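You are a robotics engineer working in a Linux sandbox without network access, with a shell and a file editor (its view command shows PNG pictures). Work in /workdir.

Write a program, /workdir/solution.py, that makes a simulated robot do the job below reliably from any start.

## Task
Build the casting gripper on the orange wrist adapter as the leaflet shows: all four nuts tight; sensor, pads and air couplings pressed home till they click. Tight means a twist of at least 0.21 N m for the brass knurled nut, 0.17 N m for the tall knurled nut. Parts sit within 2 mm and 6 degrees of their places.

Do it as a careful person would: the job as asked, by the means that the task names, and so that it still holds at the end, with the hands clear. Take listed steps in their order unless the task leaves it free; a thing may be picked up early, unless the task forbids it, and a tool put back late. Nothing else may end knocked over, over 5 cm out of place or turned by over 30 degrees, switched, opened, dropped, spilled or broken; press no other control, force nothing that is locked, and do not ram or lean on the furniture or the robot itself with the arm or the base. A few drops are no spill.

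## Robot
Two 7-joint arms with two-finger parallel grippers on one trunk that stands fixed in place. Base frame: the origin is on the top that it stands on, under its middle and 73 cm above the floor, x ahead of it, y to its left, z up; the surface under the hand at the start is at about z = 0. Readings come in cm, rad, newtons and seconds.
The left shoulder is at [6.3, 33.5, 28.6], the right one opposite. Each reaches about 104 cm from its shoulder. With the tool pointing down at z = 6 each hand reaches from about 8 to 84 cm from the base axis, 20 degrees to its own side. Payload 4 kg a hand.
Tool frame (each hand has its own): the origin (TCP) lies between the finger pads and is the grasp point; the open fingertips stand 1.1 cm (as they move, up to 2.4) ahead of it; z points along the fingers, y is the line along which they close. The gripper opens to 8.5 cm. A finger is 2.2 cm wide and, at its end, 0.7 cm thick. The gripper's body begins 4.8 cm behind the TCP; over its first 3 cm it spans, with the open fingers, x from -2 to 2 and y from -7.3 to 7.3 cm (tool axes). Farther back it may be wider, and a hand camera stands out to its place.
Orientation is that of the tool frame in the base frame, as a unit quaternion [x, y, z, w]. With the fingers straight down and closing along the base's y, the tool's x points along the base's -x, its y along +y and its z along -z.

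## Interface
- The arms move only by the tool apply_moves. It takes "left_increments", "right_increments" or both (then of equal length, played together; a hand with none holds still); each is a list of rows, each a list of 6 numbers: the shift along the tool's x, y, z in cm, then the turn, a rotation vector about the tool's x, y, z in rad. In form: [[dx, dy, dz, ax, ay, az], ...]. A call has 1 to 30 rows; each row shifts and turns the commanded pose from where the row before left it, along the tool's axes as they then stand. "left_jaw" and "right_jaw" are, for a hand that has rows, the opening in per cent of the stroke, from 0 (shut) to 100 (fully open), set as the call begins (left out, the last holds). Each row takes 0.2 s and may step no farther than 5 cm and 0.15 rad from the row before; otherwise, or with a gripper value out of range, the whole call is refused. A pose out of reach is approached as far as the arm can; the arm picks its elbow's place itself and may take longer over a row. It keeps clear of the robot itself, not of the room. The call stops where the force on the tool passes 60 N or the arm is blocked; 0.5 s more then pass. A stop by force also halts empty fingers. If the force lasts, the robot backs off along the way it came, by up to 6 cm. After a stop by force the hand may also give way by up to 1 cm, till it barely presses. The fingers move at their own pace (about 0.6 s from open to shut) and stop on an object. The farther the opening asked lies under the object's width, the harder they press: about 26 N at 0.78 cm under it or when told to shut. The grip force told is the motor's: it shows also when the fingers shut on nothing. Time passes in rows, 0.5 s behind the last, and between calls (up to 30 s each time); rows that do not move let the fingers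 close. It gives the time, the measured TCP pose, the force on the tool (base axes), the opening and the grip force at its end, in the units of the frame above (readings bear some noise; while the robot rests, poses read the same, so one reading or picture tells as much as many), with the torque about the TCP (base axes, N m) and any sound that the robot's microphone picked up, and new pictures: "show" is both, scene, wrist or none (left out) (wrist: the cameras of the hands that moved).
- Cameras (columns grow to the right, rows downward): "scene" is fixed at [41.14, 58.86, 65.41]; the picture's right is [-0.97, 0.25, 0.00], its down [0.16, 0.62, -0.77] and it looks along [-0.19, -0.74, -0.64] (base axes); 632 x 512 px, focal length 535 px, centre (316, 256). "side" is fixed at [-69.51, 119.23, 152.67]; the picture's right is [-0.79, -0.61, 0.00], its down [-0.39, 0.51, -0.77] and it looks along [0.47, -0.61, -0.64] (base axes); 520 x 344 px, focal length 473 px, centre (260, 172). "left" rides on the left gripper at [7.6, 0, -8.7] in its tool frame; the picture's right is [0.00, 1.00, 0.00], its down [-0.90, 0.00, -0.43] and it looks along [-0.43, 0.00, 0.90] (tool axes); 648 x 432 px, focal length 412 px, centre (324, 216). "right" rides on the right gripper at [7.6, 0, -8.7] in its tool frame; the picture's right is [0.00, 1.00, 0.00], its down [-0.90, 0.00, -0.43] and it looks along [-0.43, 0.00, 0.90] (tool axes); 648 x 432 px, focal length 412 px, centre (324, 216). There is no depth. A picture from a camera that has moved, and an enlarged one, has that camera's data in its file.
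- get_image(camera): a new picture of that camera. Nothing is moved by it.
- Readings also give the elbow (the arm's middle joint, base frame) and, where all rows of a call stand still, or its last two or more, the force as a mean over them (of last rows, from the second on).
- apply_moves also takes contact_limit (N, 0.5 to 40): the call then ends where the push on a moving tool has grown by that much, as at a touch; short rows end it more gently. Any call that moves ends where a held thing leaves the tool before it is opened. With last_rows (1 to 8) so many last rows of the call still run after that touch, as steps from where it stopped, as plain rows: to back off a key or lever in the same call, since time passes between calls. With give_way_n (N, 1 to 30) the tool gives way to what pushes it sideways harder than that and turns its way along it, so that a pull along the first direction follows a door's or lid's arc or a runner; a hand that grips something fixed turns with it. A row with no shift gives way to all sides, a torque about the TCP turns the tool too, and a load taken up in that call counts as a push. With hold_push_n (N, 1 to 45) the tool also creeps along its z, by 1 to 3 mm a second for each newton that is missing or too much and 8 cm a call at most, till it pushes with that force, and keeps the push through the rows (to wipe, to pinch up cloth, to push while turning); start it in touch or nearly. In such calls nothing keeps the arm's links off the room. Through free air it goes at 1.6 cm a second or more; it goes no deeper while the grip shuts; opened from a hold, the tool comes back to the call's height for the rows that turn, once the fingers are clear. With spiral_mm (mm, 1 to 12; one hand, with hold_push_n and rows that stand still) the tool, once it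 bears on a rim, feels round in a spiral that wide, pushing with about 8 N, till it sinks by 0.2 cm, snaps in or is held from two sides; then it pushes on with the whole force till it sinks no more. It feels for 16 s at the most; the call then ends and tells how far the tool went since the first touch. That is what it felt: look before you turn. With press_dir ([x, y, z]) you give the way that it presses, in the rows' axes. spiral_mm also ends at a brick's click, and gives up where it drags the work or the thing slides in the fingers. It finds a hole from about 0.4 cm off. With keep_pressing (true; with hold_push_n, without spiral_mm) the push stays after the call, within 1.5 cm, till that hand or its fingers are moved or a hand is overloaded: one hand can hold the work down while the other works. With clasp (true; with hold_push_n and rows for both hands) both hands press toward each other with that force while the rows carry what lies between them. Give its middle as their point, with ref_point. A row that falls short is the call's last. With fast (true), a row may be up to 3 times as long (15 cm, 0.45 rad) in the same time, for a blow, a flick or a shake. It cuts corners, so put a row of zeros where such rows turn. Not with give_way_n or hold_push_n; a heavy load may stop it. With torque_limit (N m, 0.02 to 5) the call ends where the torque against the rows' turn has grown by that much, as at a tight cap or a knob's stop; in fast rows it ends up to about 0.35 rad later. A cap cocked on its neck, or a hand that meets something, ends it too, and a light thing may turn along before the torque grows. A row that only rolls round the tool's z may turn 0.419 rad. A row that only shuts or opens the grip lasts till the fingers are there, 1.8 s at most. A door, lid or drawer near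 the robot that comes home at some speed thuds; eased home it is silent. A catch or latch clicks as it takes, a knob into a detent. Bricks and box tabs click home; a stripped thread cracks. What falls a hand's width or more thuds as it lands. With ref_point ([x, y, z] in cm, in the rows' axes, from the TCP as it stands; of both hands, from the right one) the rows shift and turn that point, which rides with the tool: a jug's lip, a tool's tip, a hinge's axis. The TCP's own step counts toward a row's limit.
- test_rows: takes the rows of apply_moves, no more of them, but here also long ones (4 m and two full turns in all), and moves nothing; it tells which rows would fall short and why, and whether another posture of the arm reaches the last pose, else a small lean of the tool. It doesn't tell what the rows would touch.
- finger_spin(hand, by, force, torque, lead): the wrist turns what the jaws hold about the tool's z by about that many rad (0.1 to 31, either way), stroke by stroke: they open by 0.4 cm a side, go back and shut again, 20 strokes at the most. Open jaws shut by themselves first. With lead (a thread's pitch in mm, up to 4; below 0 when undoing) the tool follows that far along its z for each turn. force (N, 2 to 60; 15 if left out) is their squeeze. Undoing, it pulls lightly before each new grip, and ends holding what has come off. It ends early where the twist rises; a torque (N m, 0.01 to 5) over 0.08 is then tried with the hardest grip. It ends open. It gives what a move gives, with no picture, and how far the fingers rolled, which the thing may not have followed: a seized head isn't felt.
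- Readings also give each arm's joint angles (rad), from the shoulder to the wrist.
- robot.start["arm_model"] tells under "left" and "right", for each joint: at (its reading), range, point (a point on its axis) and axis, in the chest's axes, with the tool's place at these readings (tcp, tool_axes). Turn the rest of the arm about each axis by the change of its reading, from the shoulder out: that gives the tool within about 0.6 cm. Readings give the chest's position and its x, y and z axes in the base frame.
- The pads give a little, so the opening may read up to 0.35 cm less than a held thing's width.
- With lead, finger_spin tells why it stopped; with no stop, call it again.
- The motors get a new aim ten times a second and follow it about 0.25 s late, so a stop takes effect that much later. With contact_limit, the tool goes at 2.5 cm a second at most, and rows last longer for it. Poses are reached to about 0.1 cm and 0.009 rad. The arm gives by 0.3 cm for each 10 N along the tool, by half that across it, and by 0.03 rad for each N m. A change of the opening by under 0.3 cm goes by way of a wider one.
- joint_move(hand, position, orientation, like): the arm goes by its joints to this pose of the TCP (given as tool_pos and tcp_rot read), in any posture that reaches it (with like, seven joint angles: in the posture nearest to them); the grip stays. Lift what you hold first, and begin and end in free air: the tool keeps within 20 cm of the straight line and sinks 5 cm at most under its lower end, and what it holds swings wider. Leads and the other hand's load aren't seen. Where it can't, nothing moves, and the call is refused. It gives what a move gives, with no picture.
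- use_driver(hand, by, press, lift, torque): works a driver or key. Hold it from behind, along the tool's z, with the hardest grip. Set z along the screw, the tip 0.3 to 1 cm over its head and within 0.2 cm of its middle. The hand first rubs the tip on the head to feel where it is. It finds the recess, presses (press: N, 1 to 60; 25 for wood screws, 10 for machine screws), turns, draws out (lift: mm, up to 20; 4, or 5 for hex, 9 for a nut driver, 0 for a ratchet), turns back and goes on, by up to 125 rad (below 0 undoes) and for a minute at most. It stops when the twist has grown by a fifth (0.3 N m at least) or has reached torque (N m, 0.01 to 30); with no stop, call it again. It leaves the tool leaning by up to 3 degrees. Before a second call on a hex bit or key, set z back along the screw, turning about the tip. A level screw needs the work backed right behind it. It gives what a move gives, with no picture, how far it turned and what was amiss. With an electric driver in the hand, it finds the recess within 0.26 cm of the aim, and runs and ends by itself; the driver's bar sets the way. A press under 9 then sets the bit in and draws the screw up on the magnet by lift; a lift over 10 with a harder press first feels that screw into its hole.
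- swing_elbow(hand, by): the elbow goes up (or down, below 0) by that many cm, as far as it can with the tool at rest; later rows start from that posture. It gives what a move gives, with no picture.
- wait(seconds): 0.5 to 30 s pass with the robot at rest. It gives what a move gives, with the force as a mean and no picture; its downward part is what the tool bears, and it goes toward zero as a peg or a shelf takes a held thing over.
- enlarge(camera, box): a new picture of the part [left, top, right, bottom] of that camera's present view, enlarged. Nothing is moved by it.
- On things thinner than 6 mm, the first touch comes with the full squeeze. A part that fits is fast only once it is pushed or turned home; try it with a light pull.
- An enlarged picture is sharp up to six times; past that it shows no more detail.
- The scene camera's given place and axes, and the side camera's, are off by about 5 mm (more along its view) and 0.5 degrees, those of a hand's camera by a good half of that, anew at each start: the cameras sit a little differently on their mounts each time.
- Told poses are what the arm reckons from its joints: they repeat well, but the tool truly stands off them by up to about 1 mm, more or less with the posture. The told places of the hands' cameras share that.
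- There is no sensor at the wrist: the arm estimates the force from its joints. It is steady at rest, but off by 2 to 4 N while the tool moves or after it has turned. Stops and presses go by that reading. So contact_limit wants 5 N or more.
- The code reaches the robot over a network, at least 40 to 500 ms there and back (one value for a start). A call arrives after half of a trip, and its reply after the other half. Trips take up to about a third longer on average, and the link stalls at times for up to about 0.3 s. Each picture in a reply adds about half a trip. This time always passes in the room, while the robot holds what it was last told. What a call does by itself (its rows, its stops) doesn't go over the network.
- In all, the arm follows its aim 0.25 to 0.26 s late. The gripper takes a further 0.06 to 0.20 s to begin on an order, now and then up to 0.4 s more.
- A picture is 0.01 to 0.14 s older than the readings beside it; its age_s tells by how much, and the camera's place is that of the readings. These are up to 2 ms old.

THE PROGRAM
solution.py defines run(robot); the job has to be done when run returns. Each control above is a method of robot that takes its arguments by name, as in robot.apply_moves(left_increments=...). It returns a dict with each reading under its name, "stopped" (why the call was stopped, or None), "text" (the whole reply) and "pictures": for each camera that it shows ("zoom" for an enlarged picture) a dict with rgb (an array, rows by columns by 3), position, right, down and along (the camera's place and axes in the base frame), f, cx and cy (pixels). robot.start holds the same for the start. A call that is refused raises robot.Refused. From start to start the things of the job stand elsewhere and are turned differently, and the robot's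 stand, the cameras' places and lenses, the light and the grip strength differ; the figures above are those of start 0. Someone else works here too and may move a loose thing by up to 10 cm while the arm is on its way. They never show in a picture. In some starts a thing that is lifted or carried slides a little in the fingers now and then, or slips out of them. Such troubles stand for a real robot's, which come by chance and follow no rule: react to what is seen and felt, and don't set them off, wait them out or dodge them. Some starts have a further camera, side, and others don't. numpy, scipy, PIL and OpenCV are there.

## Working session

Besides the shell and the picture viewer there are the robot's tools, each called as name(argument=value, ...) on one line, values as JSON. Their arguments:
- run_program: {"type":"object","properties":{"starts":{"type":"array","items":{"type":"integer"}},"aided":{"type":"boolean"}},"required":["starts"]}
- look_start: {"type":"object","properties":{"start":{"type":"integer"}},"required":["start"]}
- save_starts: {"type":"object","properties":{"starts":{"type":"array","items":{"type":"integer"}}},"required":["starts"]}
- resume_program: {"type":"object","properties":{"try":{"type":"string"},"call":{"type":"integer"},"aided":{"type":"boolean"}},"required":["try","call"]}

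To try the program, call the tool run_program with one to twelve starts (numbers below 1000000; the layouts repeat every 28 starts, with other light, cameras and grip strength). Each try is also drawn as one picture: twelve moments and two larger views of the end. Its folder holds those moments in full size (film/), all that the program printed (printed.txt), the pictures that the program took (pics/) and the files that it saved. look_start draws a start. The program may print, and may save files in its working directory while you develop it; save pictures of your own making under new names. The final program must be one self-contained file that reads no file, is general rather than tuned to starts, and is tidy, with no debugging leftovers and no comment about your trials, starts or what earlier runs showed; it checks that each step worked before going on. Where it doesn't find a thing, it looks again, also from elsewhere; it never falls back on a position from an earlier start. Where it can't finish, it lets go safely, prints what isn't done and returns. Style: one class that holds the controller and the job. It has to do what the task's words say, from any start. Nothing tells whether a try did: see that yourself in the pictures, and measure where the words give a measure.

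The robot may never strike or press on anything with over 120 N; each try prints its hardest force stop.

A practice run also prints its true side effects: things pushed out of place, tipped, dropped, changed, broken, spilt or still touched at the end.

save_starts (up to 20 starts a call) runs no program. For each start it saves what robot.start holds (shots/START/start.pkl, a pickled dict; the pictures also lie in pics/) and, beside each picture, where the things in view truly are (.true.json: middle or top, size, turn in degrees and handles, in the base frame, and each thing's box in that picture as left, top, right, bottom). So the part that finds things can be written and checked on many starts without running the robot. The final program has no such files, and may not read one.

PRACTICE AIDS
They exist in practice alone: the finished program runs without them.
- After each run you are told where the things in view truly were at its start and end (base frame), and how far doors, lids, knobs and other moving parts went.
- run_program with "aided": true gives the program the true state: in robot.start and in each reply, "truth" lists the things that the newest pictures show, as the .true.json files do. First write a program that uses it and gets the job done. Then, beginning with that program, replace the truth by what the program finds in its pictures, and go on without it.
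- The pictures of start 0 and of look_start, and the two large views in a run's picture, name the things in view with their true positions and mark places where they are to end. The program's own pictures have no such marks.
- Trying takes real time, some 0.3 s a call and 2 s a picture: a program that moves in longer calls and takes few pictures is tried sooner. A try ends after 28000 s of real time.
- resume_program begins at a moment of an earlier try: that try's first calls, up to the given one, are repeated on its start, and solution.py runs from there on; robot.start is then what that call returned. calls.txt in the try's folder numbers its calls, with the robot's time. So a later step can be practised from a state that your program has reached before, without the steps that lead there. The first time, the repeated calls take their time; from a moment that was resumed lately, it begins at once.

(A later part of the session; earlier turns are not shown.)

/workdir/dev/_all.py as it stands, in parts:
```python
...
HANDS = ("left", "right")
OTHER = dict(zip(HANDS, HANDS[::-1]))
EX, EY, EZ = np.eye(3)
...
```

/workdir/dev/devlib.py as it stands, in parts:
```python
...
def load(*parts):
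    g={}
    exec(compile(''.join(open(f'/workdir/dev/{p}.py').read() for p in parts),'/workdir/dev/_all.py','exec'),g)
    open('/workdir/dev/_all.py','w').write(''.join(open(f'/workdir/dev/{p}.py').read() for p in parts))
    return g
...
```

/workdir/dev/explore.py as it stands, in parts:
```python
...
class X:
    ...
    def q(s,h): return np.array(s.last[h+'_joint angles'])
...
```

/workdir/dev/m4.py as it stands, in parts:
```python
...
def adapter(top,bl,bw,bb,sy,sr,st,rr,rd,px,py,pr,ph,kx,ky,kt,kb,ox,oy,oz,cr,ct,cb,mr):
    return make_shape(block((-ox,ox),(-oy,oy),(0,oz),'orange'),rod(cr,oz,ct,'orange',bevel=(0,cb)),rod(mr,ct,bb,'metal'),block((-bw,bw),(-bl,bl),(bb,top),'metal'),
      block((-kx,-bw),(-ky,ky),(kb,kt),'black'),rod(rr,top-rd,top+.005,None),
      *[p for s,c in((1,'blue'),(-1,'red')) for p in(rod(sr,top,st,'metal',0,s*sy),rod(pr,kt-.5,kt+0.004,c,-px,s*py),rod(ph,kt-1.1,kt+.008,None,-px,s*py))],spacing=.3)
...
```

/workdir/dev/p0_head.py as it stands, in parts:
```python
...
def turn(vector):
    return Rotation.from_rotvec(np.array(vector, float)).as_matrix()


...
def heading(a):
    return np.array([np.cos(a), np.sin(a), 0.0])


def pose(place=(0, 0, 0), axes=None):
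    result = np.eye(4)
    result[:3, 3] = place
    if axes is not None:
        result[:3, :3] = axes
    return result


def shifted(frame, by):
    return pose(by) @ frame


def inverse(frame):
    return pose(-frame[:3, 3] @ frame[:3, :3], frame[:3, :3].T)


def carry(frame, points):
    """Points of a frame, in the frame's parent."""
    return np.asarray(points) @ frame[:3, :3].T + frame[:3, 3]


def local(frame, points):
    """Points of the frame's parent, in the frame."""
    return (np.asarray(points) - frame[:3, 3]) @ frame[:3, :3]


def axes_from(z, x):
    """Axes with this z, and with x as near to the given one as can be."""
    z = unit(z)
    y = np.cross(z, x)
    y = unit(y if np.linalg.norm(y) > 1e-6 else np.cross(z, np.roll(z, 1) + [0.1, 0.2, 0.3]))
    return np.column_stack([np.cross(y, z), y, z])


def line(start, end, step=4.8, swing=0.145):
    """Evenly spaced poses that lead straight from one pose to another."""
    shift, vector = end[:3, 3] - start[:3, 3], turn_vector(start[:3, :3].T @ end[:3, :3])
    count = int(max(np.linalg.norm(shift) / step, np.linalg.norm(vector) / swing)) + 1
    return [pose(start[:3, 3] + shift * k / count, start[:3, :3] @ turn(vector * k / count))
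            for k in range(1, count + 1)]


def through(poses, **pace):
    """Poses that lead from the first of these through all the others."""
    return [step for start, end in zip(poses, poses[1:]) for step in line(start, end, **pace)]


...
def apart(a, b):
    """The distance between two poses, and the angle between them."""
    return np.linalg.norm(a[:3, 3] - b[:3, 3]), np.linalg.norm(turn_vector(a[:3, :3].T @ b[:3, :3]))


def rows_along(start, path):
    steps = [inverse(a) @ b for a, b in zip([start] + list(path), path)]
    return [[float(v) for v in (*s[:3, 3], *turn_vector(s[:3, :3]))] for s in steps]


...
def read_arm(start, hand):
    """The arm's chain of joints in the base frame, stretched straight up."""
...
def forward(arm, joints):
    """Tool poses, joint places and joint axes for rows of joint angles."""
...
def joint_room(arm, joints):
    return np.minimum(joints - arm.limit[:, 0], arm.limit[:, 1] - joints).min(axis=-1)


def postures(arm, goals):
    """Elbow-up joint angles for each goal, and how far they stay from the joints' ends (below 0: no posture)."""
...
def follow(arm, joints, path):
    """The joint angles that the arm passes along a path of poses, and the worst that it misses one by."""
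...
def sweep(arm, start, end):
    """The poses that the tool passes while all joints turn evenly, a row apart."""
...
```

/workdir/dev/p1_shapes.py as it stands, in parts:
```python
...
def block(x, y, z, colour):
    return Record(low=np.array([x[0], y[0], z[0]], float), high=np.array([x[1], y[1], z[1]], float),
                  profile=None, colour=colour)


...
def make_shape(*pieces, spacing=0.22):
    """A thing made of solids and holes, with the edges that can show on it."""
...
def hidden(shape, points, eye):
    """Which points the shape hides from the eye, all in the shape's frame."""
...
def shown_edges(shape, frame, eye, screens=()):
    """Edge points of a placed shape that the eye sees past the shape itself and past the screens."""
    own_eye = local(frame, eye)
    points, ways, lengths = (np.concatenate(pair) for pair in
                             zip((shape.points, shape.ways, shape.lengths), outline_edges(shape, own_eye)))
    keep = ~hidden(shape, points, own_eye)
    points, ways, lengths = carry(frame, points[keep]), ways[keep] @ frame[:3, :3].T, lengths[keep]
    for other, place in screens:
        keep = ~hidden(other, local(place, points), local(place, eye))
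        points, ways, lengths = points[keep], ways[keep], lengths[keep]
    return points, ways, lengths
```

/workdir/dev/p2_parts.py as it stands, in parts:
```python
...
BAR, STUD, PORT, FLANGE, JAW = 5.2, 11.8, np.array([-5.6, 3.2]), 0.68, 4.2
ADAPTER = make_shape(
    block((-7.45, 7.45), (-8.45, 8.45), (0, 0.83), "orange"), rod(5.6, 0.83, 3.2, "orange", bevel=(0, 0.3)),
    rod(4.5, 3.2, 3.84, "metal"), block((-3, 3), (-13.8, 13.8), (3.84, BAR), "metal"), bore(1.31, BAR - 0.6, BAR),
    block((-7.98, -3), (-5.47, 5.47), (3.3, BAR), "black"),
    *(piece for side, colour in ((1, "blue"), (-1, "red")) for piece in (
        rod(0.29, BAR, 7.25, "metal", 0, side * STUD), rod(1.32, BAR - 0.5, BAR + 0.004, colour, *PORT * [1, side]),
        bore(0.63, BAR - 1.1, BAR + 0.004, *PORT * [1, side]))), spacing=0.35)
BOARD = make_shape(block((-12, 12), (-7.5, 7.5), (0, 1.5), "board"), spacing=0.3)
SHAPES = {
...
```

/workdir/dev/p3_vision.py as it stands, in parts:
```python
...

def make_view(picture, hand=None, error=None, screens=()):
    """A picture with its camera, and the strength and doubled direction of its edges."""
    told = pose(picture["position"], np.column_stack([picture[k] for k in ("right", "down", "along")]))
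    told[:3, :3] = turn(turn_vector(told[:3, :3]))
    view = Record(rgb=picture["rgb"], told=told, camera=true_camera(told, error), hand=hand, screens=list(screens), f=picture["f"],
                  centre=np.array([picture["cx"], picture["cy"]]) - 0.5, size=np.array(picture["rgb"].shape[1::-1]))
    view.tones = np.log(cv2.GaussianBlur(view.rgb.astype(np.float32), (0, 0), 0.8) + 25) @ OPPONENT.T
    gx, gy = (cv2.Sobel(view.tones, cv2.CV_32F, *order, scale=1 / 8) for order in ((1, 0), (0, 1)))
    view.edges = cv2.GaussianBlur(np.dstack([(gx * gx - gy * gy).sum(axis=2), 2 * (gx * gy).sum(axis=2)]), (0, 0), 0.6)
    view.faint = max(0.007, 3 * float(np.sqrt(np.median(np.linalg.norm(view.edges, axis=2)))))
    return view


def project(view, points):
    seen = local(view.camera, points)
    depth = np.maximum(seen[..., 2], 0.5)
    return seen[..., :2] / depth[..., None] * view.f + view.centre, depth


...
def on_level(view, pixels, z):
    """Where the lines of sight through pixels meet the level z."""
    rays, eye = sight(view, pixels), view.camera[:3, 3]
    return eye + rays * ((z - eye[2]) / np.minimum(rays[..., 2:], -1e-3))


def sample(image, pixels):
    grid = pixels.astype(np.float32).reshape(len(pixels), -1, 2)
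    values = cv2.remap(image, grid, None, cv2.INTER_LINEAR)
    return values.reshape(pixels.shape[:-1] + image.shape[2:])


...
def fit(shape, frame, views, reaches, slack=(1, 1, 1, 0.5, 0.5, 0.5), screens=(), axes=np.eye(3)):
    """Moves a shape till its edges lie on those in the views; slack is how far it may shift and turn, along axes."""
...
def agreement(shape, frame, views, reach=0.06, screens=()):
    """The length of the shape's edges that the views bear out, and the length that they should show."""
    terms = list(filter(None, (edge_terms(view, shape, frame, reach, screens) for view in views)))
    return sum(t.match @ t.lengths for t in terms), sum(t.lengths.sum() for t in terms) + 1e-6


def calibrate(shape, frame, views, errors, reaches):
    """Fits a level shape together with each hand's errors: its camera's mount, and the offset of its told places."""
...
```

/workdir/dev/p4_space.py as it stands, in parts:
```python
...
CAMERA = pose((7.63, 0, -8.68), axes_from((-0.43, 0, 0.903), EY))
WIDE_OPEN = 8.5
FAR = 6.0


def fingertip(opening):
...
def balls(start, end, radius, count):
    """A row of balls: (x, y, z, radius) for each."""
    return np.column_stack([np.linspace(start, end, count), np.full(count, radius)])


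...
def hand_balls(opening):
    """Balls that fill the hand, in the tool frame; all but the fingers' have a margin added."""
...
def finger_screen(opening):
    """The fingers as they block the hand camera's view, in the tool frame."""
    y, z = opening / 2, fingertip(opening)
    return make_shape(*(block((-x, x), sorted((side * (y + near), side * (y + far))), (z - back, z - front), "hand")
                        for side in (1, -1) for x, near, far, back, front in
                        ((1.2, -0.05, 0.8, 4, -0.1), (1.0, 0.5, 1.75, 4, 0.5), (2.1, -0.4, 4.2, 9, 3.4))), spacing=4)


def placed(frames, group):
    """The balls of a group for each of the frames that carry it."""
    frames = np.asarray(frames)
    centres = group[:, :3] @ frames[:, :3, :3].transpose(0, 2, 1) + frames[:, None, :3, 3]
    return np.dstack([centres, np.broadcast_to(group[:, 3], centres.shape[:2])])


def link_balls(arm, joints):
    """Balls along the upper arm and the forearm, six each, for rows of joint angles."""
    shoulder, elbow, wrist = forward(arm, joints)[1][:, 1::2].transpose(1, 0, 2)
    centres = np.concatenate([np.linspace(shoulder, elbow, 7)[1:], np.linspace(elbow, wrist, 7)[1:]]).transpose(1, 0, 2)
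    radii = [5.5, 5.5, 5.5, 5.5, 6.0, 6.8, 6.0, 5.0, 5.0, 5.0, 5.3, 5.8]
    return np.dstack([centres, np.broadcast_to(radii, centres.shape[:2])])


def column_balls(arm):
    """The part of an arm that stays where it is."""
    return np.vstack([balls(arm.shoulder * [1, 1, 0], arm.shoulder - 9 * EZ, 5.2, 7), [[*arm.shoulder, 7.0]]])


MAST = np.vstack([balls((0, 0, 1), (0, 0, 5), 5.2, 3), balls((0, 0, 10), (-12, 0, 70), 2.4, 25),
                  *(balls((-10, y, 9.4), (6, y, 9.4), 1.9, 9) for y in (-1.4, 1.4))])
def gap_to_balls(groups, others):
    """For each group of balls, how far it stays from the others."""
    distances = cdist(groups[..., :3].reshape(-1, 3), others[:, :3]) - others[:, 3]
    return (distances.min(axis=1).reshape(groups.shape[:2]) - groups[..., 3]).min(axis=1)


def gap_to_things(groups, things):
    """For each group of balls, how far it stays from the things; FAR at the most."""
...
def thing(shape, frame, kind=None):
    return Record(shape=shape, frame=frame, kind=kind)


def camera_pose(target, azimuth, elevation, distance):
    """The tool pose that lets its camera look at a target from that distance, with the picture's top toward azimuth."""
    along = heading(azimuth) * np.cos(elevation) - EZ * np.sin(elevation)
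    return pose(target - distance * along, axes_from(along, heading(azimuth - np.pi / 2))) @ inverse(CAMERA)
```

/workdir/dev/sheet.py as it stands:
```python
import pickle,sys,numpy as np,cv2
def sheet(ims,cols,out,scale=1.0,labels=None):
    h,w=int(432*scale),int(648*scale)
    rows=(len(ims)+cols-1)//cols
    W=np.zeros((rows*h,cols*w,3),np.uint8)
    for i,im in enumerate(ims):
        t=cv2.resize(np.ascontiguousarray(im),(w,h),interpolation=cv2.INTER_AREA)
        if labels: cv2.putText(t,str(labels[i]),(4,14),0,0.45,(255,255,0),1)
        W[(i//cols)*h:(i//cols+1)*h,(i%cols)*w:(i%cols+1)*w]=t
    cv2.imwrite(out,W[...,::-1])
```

```bash
cd /workdir; python3 - <<'E'
s=open('dev/p4_space.py').read()
a=s.index('def camera_pose')
s=s[:a]+'''def viewpoint(target, azimuth, elevation, distance):
    """The tool pose whose camera sees the target clear of the fingers, looking toward azimuth and down by elevation."""
    along = heading(azimuth) * np.cos(elevation) - EZ * np.sin(elevation)
    eye = pose(target - distance * along, axes_from(along, heading(azimuth + np.pi / 2)) @ turn(-0.175 * EX))
    return eye @ inverse(CAMERA)


def raised(frame, level):
    return shifted(frame, max(0.0, level - frame[2, 3]) * EZ)
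'''
open('dev/p4_space.py','w').write(s)
E
cat > dev/p6_motion.py <<'E'


class CastingGripperJob:
    """The controller of both arms, and the job that they do. A step that goes wrong raises a RuntimeError."""

    def __init__(self, robot):
        self.robot, self.readings = robot, dict(robot.start)
        self.arms = {hand: read_arm(robot.start, hand) for hand in HANDS}
        self.errors = {hand: Record(mount=np.eye(4), offset=np.zeros(3), biases=[np.zeros(3)]) for hand in HANDS}
        self.aims = {hand: self.told(hand) for hand in HANDS}
        self.openings = dict.fromkeys(HANDS, WIDE_OPEN)
        self.held = dict.fromkeys(HANDS)
        self.random = np.random.default_rng(0)
        self.sounds = ""
        self.adapter = None
        self.room, self.boards, self.loose, self.fitted = [thing(TABLE, pose())], [], [], []

    # ------------------------------------------------------------ readings and controls

    def call(self, control, **arguments):
        reply = getattr(self.robot, control)(**arguments)
        self.readings.update(reply)
        self.sounds += str(reply.get("heard", ""))
        return reply

    def told(self, hand):
        return pose(self.readings[f"{hand}_tool_pos"], Rotation.from_quat(self.readings[f"{hand}_tcp_rot"]).as_matrix())

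    def correction(self, hand):
        return self.errors[hand].offset + np.median(self.errors[hand].biases, axis=0)

    def tool(self, hand):
        return shifted(self.told(hand), self.correction(hand))

    def aim(self, hand):
        return shifted(self.aims[hand], self.correction(hand))

    def joints(self, hand):
        return np.array(self.readings[f"{hand}_joint angles"])

    def width(self, hand):
        return self.readings[f"{hand}_grip_width"]

    def play(self, hand, path, opening=None, **options):
        """Leads the tool along a path of poses; tells why it was stopped, if it was."""
        path = [shifted(step, -self.correction(hand)) for step in path]
        if opening is not None:
            self.openings[hand] = opening
            options[f"{hand}_jaw"] = float(np.clip(opening / WIDE_OPEN * 100, 0, 100))
        stopped = None
        while path and not stopped:
            rows, self.aims[hand], path = rows_along(self.aims[hand], path[:30]), path[:30][-1], path[30:]
            stopped = self.call("apply_moves", **{f"{hand}_increments": rows}, **options)["stopped"]
        if stopped:
            self.aims[hand] = self.told(hand)
        return stopped

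    def move(self, hand, goal, opening=None, step=4.8, **options):
        return self.play(hand, line(self.aim(hand), goal, step), opening, **options)

    def look(self, hand, target=None, span=None):
        """A view from a hand's camera; with a target, enlarged to show span cm around it."""
        picture = None
        if target is not None:
            x, y, depth = local(self.tool(hand) @ CAMERA, target)
            whole = self.robot.start["pictures"][hand]
            size = np.array([whole["cx"], whole["cy"]])
            half = size * max(span * whole["f"] / max(depth, 1) / size[1], 1 / 3)
            if half[1] < 0.85 * size[1]:
                middle = np.clip(size + np.array([x, y]) * whole["f"] / max(depth, 1), half, 2 * size - half)
                picture = self.call("enlarge", camera=hand, box=[int(v) for v in (*middle - half, *middle + half)])["pictures"]["zoom"]
        view = make_view(picture or self.call("get_image", camera=hand)["pictures"][hand], hand, self.errors[hand])
        self.errors[hand].biases.append((view.told @ inverse(CAMERA))[:3, 3] - self.told(hand)[:3, 3])
        view.tool = shifted(view.told @ inverse(CAMERA), self.errors[hand].offset)
        view.screens = [thing(finger_screen(round(max(self.width(hand), 0), 1)), view.tool)]
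        return view

    # ------------------------------------------------------------ moving through free space

    def things(self, without=None):
        return [t for t in self.room + self.boards + self.fitted + self.loose if t is not without]

    def moving_balls(self, hand, tools, joints, opening):
        """The hand's balls with those of what it holds, and the arm's balls."""
        group, part = hand_balls(round(opening, 1)), self.held[hand]
        if part:
            points = part.shape.points[::len(part.shape.points) // 50 + 1]
            group = np.vstack([group, np.column_stack([carry(part.in_hand, points), np.full(len(points), 0.2)])])
        return placed(tools, group), link_balls(self.arms[hand], joints)

    def arm_balls(self, hand, joints):
        joints = np.atleast_2d(joints)
        return np.hstack(self.moving_balls(hand, forward(self.arms[hand], joints)[0], joints, self.openings[hand]))

    def clearance(self, hand, tools, joints, opening, things):
        """For each pose, how far the hand and its arm stay from the things and from the robot's standing parts."""
        palm, links = self.moving_balls(hand, tools, joints, opening)
        standing = np.vstack([MAST, column_balls(self.arms[OTHER[hand]])])
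        return np.min([gap_to_things(palm, things), gap_to_things(links, things) - 0.5,
                       gap_to_balls(np.hstack([palm, links]), standing) - SELF_GAP,
                       gap_to_balls(palm, column_balls(self.arms[hand])) - SELF_GAP], axis=0)

    def usable(self, hand, tools, opening=WIDE_OPEN, gap=2.0):
        """Which of the poses the hand can take with room to spare, and its joint angles there."""
        tools = np.array(tools)
        joints, room = postures(self.arms[hand], tools)
        good = room > 0.1
        if good.any():
            good[good] = self.clearance(hand, tools[good], joints[good], opening, self.things()) > gap
        return good, joints

    def effort(self, hand, joints):
        """About how many seconds the arm needs to get to these joint angles."""
        return np.abs((joints - self.joints(hand)) * [2, 2, 1, 1.5, 1, 1, 1]).max(axis=-1) / 0.7

    def ways(self, hand, goal):
        """Paths to a goal, from the straight and low ones to detours."""
        arm, here = self.arms[hand], self.aim(hand)
        lowest = min(here[2, 3], goal[2, 3])
        for level in [lowest] + [z for z in (13, 17, 22, 28, 35) if z > lowest + 2]:
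            rise, arrival = line(here, raised(here, level)), raised(goal, level)
            (last,), room = postures(arm, [arrival])
            if room[0] > 0:
                across = sweep(arm, follow(arm, self.joints(hand), rise)[0][-1], last)[:-1]
                yield through([here] + rise * (level > here[2, 3]) + across + [arrival] + [goal] * (level > goal[2, 3]))
        first, last = self.joints(hand), postures(arm, [goal])[0][0]
        for _ in range(25):
            via = (first + last) / 2 + self.random.normal([0, -0.2, 0, 0, 0, 0, 0], [0.3, 0.2, 0, 0.3, 0.2, 0.3, 0.3])
            yield through([here] + sweep(arm, first, via) + sweep(arm, via, last)[:-1] + [goal])

    def route(self, hand, goal, opening):
        """A path to the goal that keeps clear of everything, or None."""
        arm, best = self.arms[hand], (-np.inf, None)
        other = self.arm_balls(OTHER[hand], self.joints(OTHER[hand]))[0]
        for path in self.ways(hand, goal):
            joints, miss = follow(arm, self.joints(hand), path)
            if miss > 2e-3 or joint_room(arm, joints[1:]).min() < min(0.03, joint_room(arm, joints[0])):
                continue
            joints = np.insert(joints, range(1, len(joints)), (joints[1:] + joints[:-1]) / 2, axis=0)
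            tools = forward(arm, joints)[0]
            gaps = np.minimum(self.clearance(hand, tools, joints, opening, self.things()),
                              gap_to_balls(self.arm_balls(hand, joints), other) - SELF_GAP)
            ramps = [gaps[end] - 0.15 + 0.1 * np.linalg.norm(tools[:, :3, 3] - tools[end, :3, 3], axis=1) for end in (0, -1)]
            slack = np.min(gaps - np.minimum(2.0, np.minimum(*ramps)))
            if slack >= 0:
                return path
            if gaps.min() > min(0.8, gaps[0] - 0.15, gaps[-1] - 0.15) and slack > best[0]:
                best = slack, path
        return best[1]

    def make_way(self, hand, swept):
        """Takes an arm to a place of rest, well away from the swept balls."""
        arm = self.arms[hand]
        side = np.sign(arm.shoulder[1])
        rests = [pose(arm.shoulder + reach * heading(side * a) + up * EZ, axes_from(-EZ, heading(side * a + roll)))
                 for a in np.arange(-0.3, 1.8, 0.3) for reach, up in ((30, 3), (20, 10), (13, 20)) for roll in (-1.2, 0, 1.2)]
        good, joints = self.usable(hand, rests, gap=3.0)
        worth = np.minimum(gap_to_balls(self.arm_balls(hand, joints), swept), 25) - self.effort(hand, joints)
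        for index in sorted(np.flatnonzero(good), key=lambda i: -worth[i])[:8]:
            path = self.route(hand, rests[index], self.openings[hand])
            if path:
                self.play(hand, path)
                return

    def set_posture(self, hand):
        """Lifts the hand into free air and brings the arm into the elbow-up posture there."""
        here = raised(self.tool(hand), 36)
        self.move(hand, here)
        bearing = np.arctan2(*(here[:3, 3] - self.arms[hand].shoulder)[1::-1])
        rests = [pose(np.minimum(here[:3, 3], [38, np.inf, 40]), axes_from(-EZ, heading(bearing + roll))) for roll in (-1.5, 0, 1.5)]
        joints, room = postures(self.arms[hand], rests)
        best = np.argmin(np.abs(joints - self.joints(hand)).max(axis=1) + 10 * (room < 0))
        self.call("joint_move", hand=hand, position=rests[best][:3, 3].tolist(), like=joints[best].tolist(),
                  orientation=Rotation.from_matrix(rests[best][:3, :3]).as_quat().tolist())
        self.aims[hand] = rests[best]

    def travel(self, hand, goal, opening=None):
        """Takes the hand to a goal through free air; the other arm makes way if need be."""
        other, width = OTHER[hand], self.openings[hand] if opening is None else opening
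        width = self.width(hand) if self.held[hand] else width
        swept = self.arm_balls(hand, np.linspace(self.joints(hand), postures(self.arms[hand], [goal])[0][0], 8)).reshape(-1, 4)
        if gap_to_balls(self.arm_balls(other, self.joints(other)), swept)[0] < 7:
            self.make_way(other, swept)
        for attempt in range(3):
            path = self.route(hand, goal, width)
            if not path:
                if attempt:
                    break
                self.set_posture(hand)
                continue
            stopped = self.play(hand, path, opening)
            if stopped:
                raise RuntimeError(f"the {hand} hand was stopped on its way: {stopped}")
            distance, twist = apart(self.tool(hand), goal)
            if distance < 0.4 and twist < 0.03:
                return
            self.aims[hand] = self.told(hand)
        raise RuntimeError(f"the {hand} hand finds no way to {goal[:3, 3].round()}")

    def go_and_look(self, hands, viewpoints, target=None, span=None):
        """A view from the handiest usable viewpoint, or None; viewpoints are pairs of a pose and a cost in seconds."""
        options = []
        for hand in hands:
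            good, joints = self.usable(hand, [tool for tool, _ in viewpoints])
            options += [(viewpoints[i][1] + self.effort(hand, joints[i]), hand, i) for i in np.flatnonzero(good)]
        for _, hand, index in sorted(options)[:3]:
            try:
                self.travel(hand, viewpoints[index][0], WIDE_OPEN)
            except RuntimeError:
                continue
            return self.look(hand, target, span)
        return None
E
python3 - <<'E'
s=open('/workdir/dev/p1_shapes.py').read()
s=s.replace('''    for other, place in screens:
        keep = ~hidden(other, local(place, points), local(place, eye))
''','''    for screen in screens:
        keep = ~hidden(screen.shape, local(screen.frame, points), local(screen.frame, eye))
''')
open('/workdir/dev/p1_shapes.py','w').write(s)
s=open('/workdir/dev/p3_vision.py').read()
s=s.replace("hand=None, error=None, screens=()):","hand=None, error=None):").replace("screens=list(screens)","screens=[]")
open('/workdir/dev/p3_vision.py','w').write(s)
s=open('/workdir/dev/p4_space.py').read()
s=s.replace("FAR = 6.0\n","FAR = 6.0\nSELF_GAP = 1.5\n")
open('/workdir/dev/p4_space.py','w').write(s)
s=open('/workdir/dev/p2_parts.py').read()
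s=s.replace("BOARD = make","""TABLE = make_shape(block((-100, 200), (-200, 200), (-50, 0), "table"), spacing=4)
WALLS = make_shape(block((37, 90), (-200, 200), (0, 200), "wall"), block((-100, 90), (-99, -59.5), (0, 200), "wall"), spacing=4)
LEAFLET = make_shape(block((0, 25), (-21, 21), (0, 29.7), "paper"), spacing=4)
LEAFLET_ZONE = make_shape(block((0, 25), (-38, 38), (0, 30), "paper"), spacing=4)
LEAFLET_LEAN = turn(0.47 * EY)
BOARD = make""")
open('/workdir/dev/p2_parts.py','w').write(s)
E
cat > dev/p5_find.py <<'E'


# ---------------------------------------------------------------- finding things

HUES = {"red": (10, 42), "orange": (42, 66), "brass": (66, 105), "blue": (-140, -90)}


def colour_mask(view, colour, least=0.3):
    tones = view.tones - np.median(view.tones[::4, ::4], axis=(0, 1))
    hue = np.degrees(np.arctan2(tones[..., 2], tones[..., 1]))
    return (hue > HUES[colour][0]) & (hue < HUES[colour][1]) & (np.hypot(tones[..., 1], tones[..., 2]) > least)


def orange_place(views):
    """The place on the table that most looks like the orange plate, or None."""
    grid = np.dstack(np.meshgrid(np.arange(10.0, 55), np.arange(-100.0, 100), [1.0], indexing="ij"))
    votes = sum(sample(colour_mask(view, "orange").astype(np.float32), project(view, grid)[0]) for view in views)
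    votes = cv2.blur(np.minimum(votes, 2) ** 2, (17, 17))
    return grid.reshape(-1, 3)[votes.argmax()] if votes.max() > 0.1 else None


def blob_pixels(view, colour, least_area):
    _, _, stats, centres = cv2.connectedComponentsWithStats(colour_mask(view, colour).astype(np.uint8))
    return centres[1:][stats[1:, cv2.CC_STAT_AREA] >= least_area]


def find_adapter(view):
    """The adapter's pose, from its red and blue ports and its edges, or None."""
    best = (0.3, None)
    reds, blues = (on_level(view, blob_pixels(view, colour, 40), BAR) for colour in ("red", "blue"))
    for red, blue in itertools.product(reds, blues):
        if abs(np.linalg.norm(blue - red) - 2 * PORT[1]) < 0.8:
            frame = pose((red + blue) / 2, axes_from(EZ, np.cross(blue - red, EZ))) @ pose((-PORT[0], 0, -BAR))
            frame = fit(ADAPTER, frame, [view], (0.8, 0.6, 0.4, 0.3, 0.2, 0.15), (1, 1, 0.5, 1e-3, 1e-3, 0.2))
            best = max(best, (np.divide(*agreement(ADAPTER, frame, [view], 0.2)), frame), key=lambda pair: pair[0])
    return best[1]
E
cat > dev/p7_survey.py <<'E'

    # ------------------------------------------------------------ learning where things are

    def locate_adapter(self):
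        between = np.mean([self.tool(hand)[1, 3] for hand in HANDS])
        seen = orange_place([make_view(picture) for picture in self.robot.start["pictures"].values()])
        for place in [seen] * (seen is not None) + [np.array([33, between + y, 0]) for y in (0, 20, -20, 40)]:
            place = np.array([np.clip(place[0], 28, 36), place[1], 0])
            view = self.go_and_look(HANDS, [(viewpoint(place, a, 1.5, 46), 0) for a in np.arange(8) * np.pi / 4])
            frame = view and find_adapter(view)
            if frame is not None:
                self.adapter = thing(ADAPTER, pose(frame[:3, 3] * [1, 1, 0], axes_from(EZ, frame[:3, 0])))
                self.fitted.append(self.adapter)
                corner = pose(self.adapter.frame[:3, 3])
                self.room += [thing(WALLS, corner), thing(LEAFLET_ZONE, corner @ pose((11, 0, 0), LEAFLET_LEAN), "leaflet")]
                return view
        raise RuntimeError("the adapter is nowhere to be seen")

    def adapter_views(self, hand):
        """Close views of the adapter, with the camera on three sides of the hand."""
        target = carry(self.adapter.frame, (-1, 0, BAR))
        inward = np.arctan2(*(self.arms[hand].shoulder - target)[1::-1])
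        sides = sorted((-1.5, 0, 1.5), key=lambda side: side * np.sign(-self.joints(hand)[6]))
        views = [self.go_and_look([hand], [(viewpoint(target, inward + side + a, elevation, distance),
                                            10 * abs(a) + 6 * abs(elevation - 1.2) + distance / 2)
                                           for a in (0, -0.4, 0.4) for elevation in (1.0, 1.2, 1.5, 1.9, 2.2)
                                           for distance in (20, 25, 32, 42)]) for side in sides]
        return list(filter(None, views))

    def overhead_view(self, hands, x, y, distance):
        """A view straight down on a place given in the adapter's frame."""
        target = carry(self.adapter.frame, (x, y, 0))
        return self.go_and_look(hands, [(viewpoint(target, a + b, elevation, distance), 12 * abs(b) + 12 * abs(elevation - 1.5))
                                        for a in (-np.pi / 2, np.pi / 2) for b in (0, -0.4, 0.4) for elevation in (1.2, 1.5, 1.8)])

    def survey(self):
        for hand in HANDS:
            self.set_posture(hand)
        views = [self.locate_adapter()]
        for hand in (views[0].hand, OTHER[views[0].hand]):
            views += self.adapter_views(hand)
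            stations = [y for y in STATIONS if (self.adapter.frame[1, 3] * 1.3 + y > 0) == (hand == "left")]
            views += filter(None, (self.overhead_view([hand], -7, y, 45) for y in stations[::1 if hand == "left" else -1]))
        self.adapter.frame = calibrate(ADAPTER, self.adapter.frame, views, self.errors,
                                       (0.8, 0.7, 0.6, 0.5, 0.4, 0.3, 0.3, 0.2, 0.2, 0.15, 0.1, 0.1, 0.07, 0.07))
        return views
E
cat >> dev/p5_find.py <<'E'


STATIONS = (-42, -28, -14, 0, 14, 28, 42)
E
cat > dev/fake.py <<'E'
# kinematic stand-in for the robot, for dry runs of the motion code
import pickle,numpy as np
from scipy.spatial.transform import Rotation
class Fake:
    class Refused(Exception): pass
    def __init__(s,g,start):
        s.g=g; s.start=pickle.load(open(f'/workdir/shots/{start}/start.pkl','rb')); s.arm={h:g['read_arm'](s.start,h) for h in g['HANDS']}
        s.q={h:np.array(s.start[h+'_joint angles']) for h in s.arm}; s.cmd={h:g['pose'](s.start[h+'_tool_pos'],Rotation.from_quat(s.start[h+'_tcp_rot']).as_matrix()) for h in s.arm}
        s.w={h:8.5 for h in s.arm}; s.t=0; s.log=[]; s.trace=[]
    def reply(s):
        r={'stopped':None,'text':'','t':s.t}
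        for h in s.arm:
            T=s.g['forward'](s.arm[h],s.q[h][None])[0][0]
            r.update({h+'_tool_pos':T[:3,3].tolist(),h+'_tcp_rot':Rotation.from_matrix(T[:3,:3]).as_quat().tolist(),h+'_joint angles':s.q[h].tolist(),h+'_grip_width':s.w[h],h+'_ft_force':[0,0,0],h+'_torque':[0,0,0]})
        return r
    def apply_moves(s,**k):
        g=s.g
        for h in s.arm:
            rows=k.get(h+'_increments')
            if not rows: continue
            assert len(rows)<=30
            if h+'_jaw' in k: s.w[h]=k[h+'_jaw']*.085
            for r in rows:
                assert np.linalg.norm(r[:3])<=5 and (np.linalg.norm(r[3:])<=.15 or np.linalg.norm(r[3:5])<1e-6),r
                s.cmd[h]=s.cmd[h]@g['pose'](r[:3],g['turn'](r[3:])); s.q[h]=np.clip(g['approach'](s.arm[h],s.q[h][None],s.cmd[h][None],3)[0][0],*s.arm[h].limit.T); s.trace.append((h,s.q[h]))
            s.t+=.2*len(rows)+.9; s.log.append((h,len(rows)))
        return s.reply()
    def joint_move(s,hand,position,orientation,like):
        s.t+=np.abs(s.q[hand]-like).max()/.35+1; s.q[hand]=np.array(like); s.cmd[hand]=s.g['pose'](position,Rotation.from_quat(orientation).as_matrix()); s.log.append((hand,'J')); return s.reply()
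    def get_image(s,camera,box=None):
        C=s.g['forward'](s.arm[camera],s.q[camera][None])[0][0]@s.g['CAMERA']; r=s.reply()
        p=dict(rgb=np.zeros((43,64,3),np.uint8),position=C[:3,3],right=C[:3,0],down=C[:3,1],along=C[:3,2],f=412,cx=324,cy=216); r['pictures']={camera:p,'zoom':p}; s.log.append((camera,'P')); return r
    enlarge=get_image
E
cat > /tmp/a.py <<'E'
import sys; sys.path.insert(0,'dev'); sys.path.insert(0,'.')
from devlib import *
from fake import Fake
g=load('p0_head','p1_shapes','p2_parts','p3_vision','p4_space','p5_find','p6_motion','p7_survey'); globals().update(g)
for s in range(28):
    R=Fake(g,s); A=orange_place([make_view(p) for p in R.start['pictures'].values()])
    g['find_adapter']=lambda v:pose(A); g['calibrate']=lambda s,f,*a:f
    J=CastingGripperJob(R); t=time.time(); V=J.survey()
    print(s,A[:2],'t %.0f cpu %.1f'%(R.t,time.time()-t),''.join(v.hand[0] for v in V),' '.join(h[0]+str(n) for h,n in R.log if n!='P'),[round(float(np.abs(R.q[h][2])),1) for h in HANDS])
E
python3 /tmp/a.py
```

```text
Traceback (most recent call last):
  File "/tmp/a.py", line 8, in <module>
    J=CastingGripperJob(R); t=time.time(); V=J.survey()
                                             ~~~~~~~~^^
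  File "/workdir/dev/_all.py", line 907, in survey
    views = [self.locate_adapter()]
             ~~~~~~~~~~~~~~~~~~~^^
  File "/workdir/dev/_all.py", line 877, in locate_adapter
    view = self.go_and_look(HANDS, [(viewpoint(place, a, 1.5, 46), 0) for a in np.arange(8) * np.pi / 4])
  File "/workdir/dev/_all.py", line 864, in go_and_look
    self.travel(hand, viewpoints[index][0], WIDE_OPEN)
    ~~~~~~~~~~~^^^^^^^^^^^^^^^^^^^^^^^^^^^^^^^^^^^^^^^
  File "/workdir/dev/_all.py", line 841, in travel
    path = self.route(hand, goal, width)
  File "/workdir/dev/_all.py", line 791, in route
    for path in self.ways(hand, goal):
                ~~~~~~~~~^^^^^^^^^^^^
  File "/workdir/dev/_all.py", line 781, in ways
    yield through([here] + rise * (level > here[2, 3]) + across + [arrival] + [goal] * (level > goal[2, 3]))
                           ~~~~~^~~~~~~~~~~~~~~~~~~~~~
TypeError: can't multiply sequence by non-int of type 'numpy.bool'
```

```bash
cd /workdir; ls; ls -la dev
```

```text
dev
pics
runs
shots
solution.py
start0
tools_truth.py
total 184
drwxr-xr-x 2 agent agent  4096 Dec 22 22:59 .
drwxr-xr-x 7 agent agent  4096 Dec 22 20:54 ..
-rw-r--r-- 1 agent agent 47193 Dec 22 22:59 _all.py
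-rw-r--r-- 1 agent agent  2374 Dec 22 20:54 base.py
-rw-r--r-- 1 agent agent  2215 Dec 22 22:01 devlib.py
-rw-r--r-- 1 agent agent  7279 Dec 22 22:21 e1.py
-rw-r--r-- 1 agent agent  3231 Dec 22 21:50 explore.py
-rw-r--r-- 1 agent agent  2227 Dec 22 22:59 fake.py
-rw-r--r-- 1 agent agent   879 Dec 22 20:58 kin.py
-rw-r--r-- 1 agent agent  1807 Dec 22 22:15 m1.pkl
-rw-r--r-- 1 agent agent  2841 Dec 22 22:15 m1.py
-rw-r--r-- 1 agent agent 16880 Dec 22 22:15 m2.pkl
-rw-r--r-- 1 agent agent  1860 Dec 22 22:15 m2.py
-rw-r--r-- 1 agent agent  3949 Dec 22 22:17 m3.py
-rw-r--r-- 1 agent agent  2946 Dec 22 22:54 m4.py
-rw-r--r-- 1 agent agent  7493 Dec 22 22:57 p0_head.py
-rw-r--r-- 1 agent agent  7256 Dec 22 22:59 p1_shapes.py
-rw-r--r-- 1 agent agent  3066 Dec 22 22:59 p2_parts.py
-rw-r--r-- 1 agent agent  7922 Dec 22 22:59 p3_vision.py
-rw-r--r-- 1 agent agent  4946 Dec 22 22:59 p4_space.py
-rw-r--r-- 1 agent agent  1885 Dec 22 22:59 p5_find.py
-rw-r--r-- 1 agent agent 11593 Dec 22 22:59 p6_motion.py
-rw-r--r-- 1 agent agent  3032 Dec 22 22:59 p7_survey.py
-rw-r--r-- 1 agent agent   482 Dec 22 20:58 sheet.py
```

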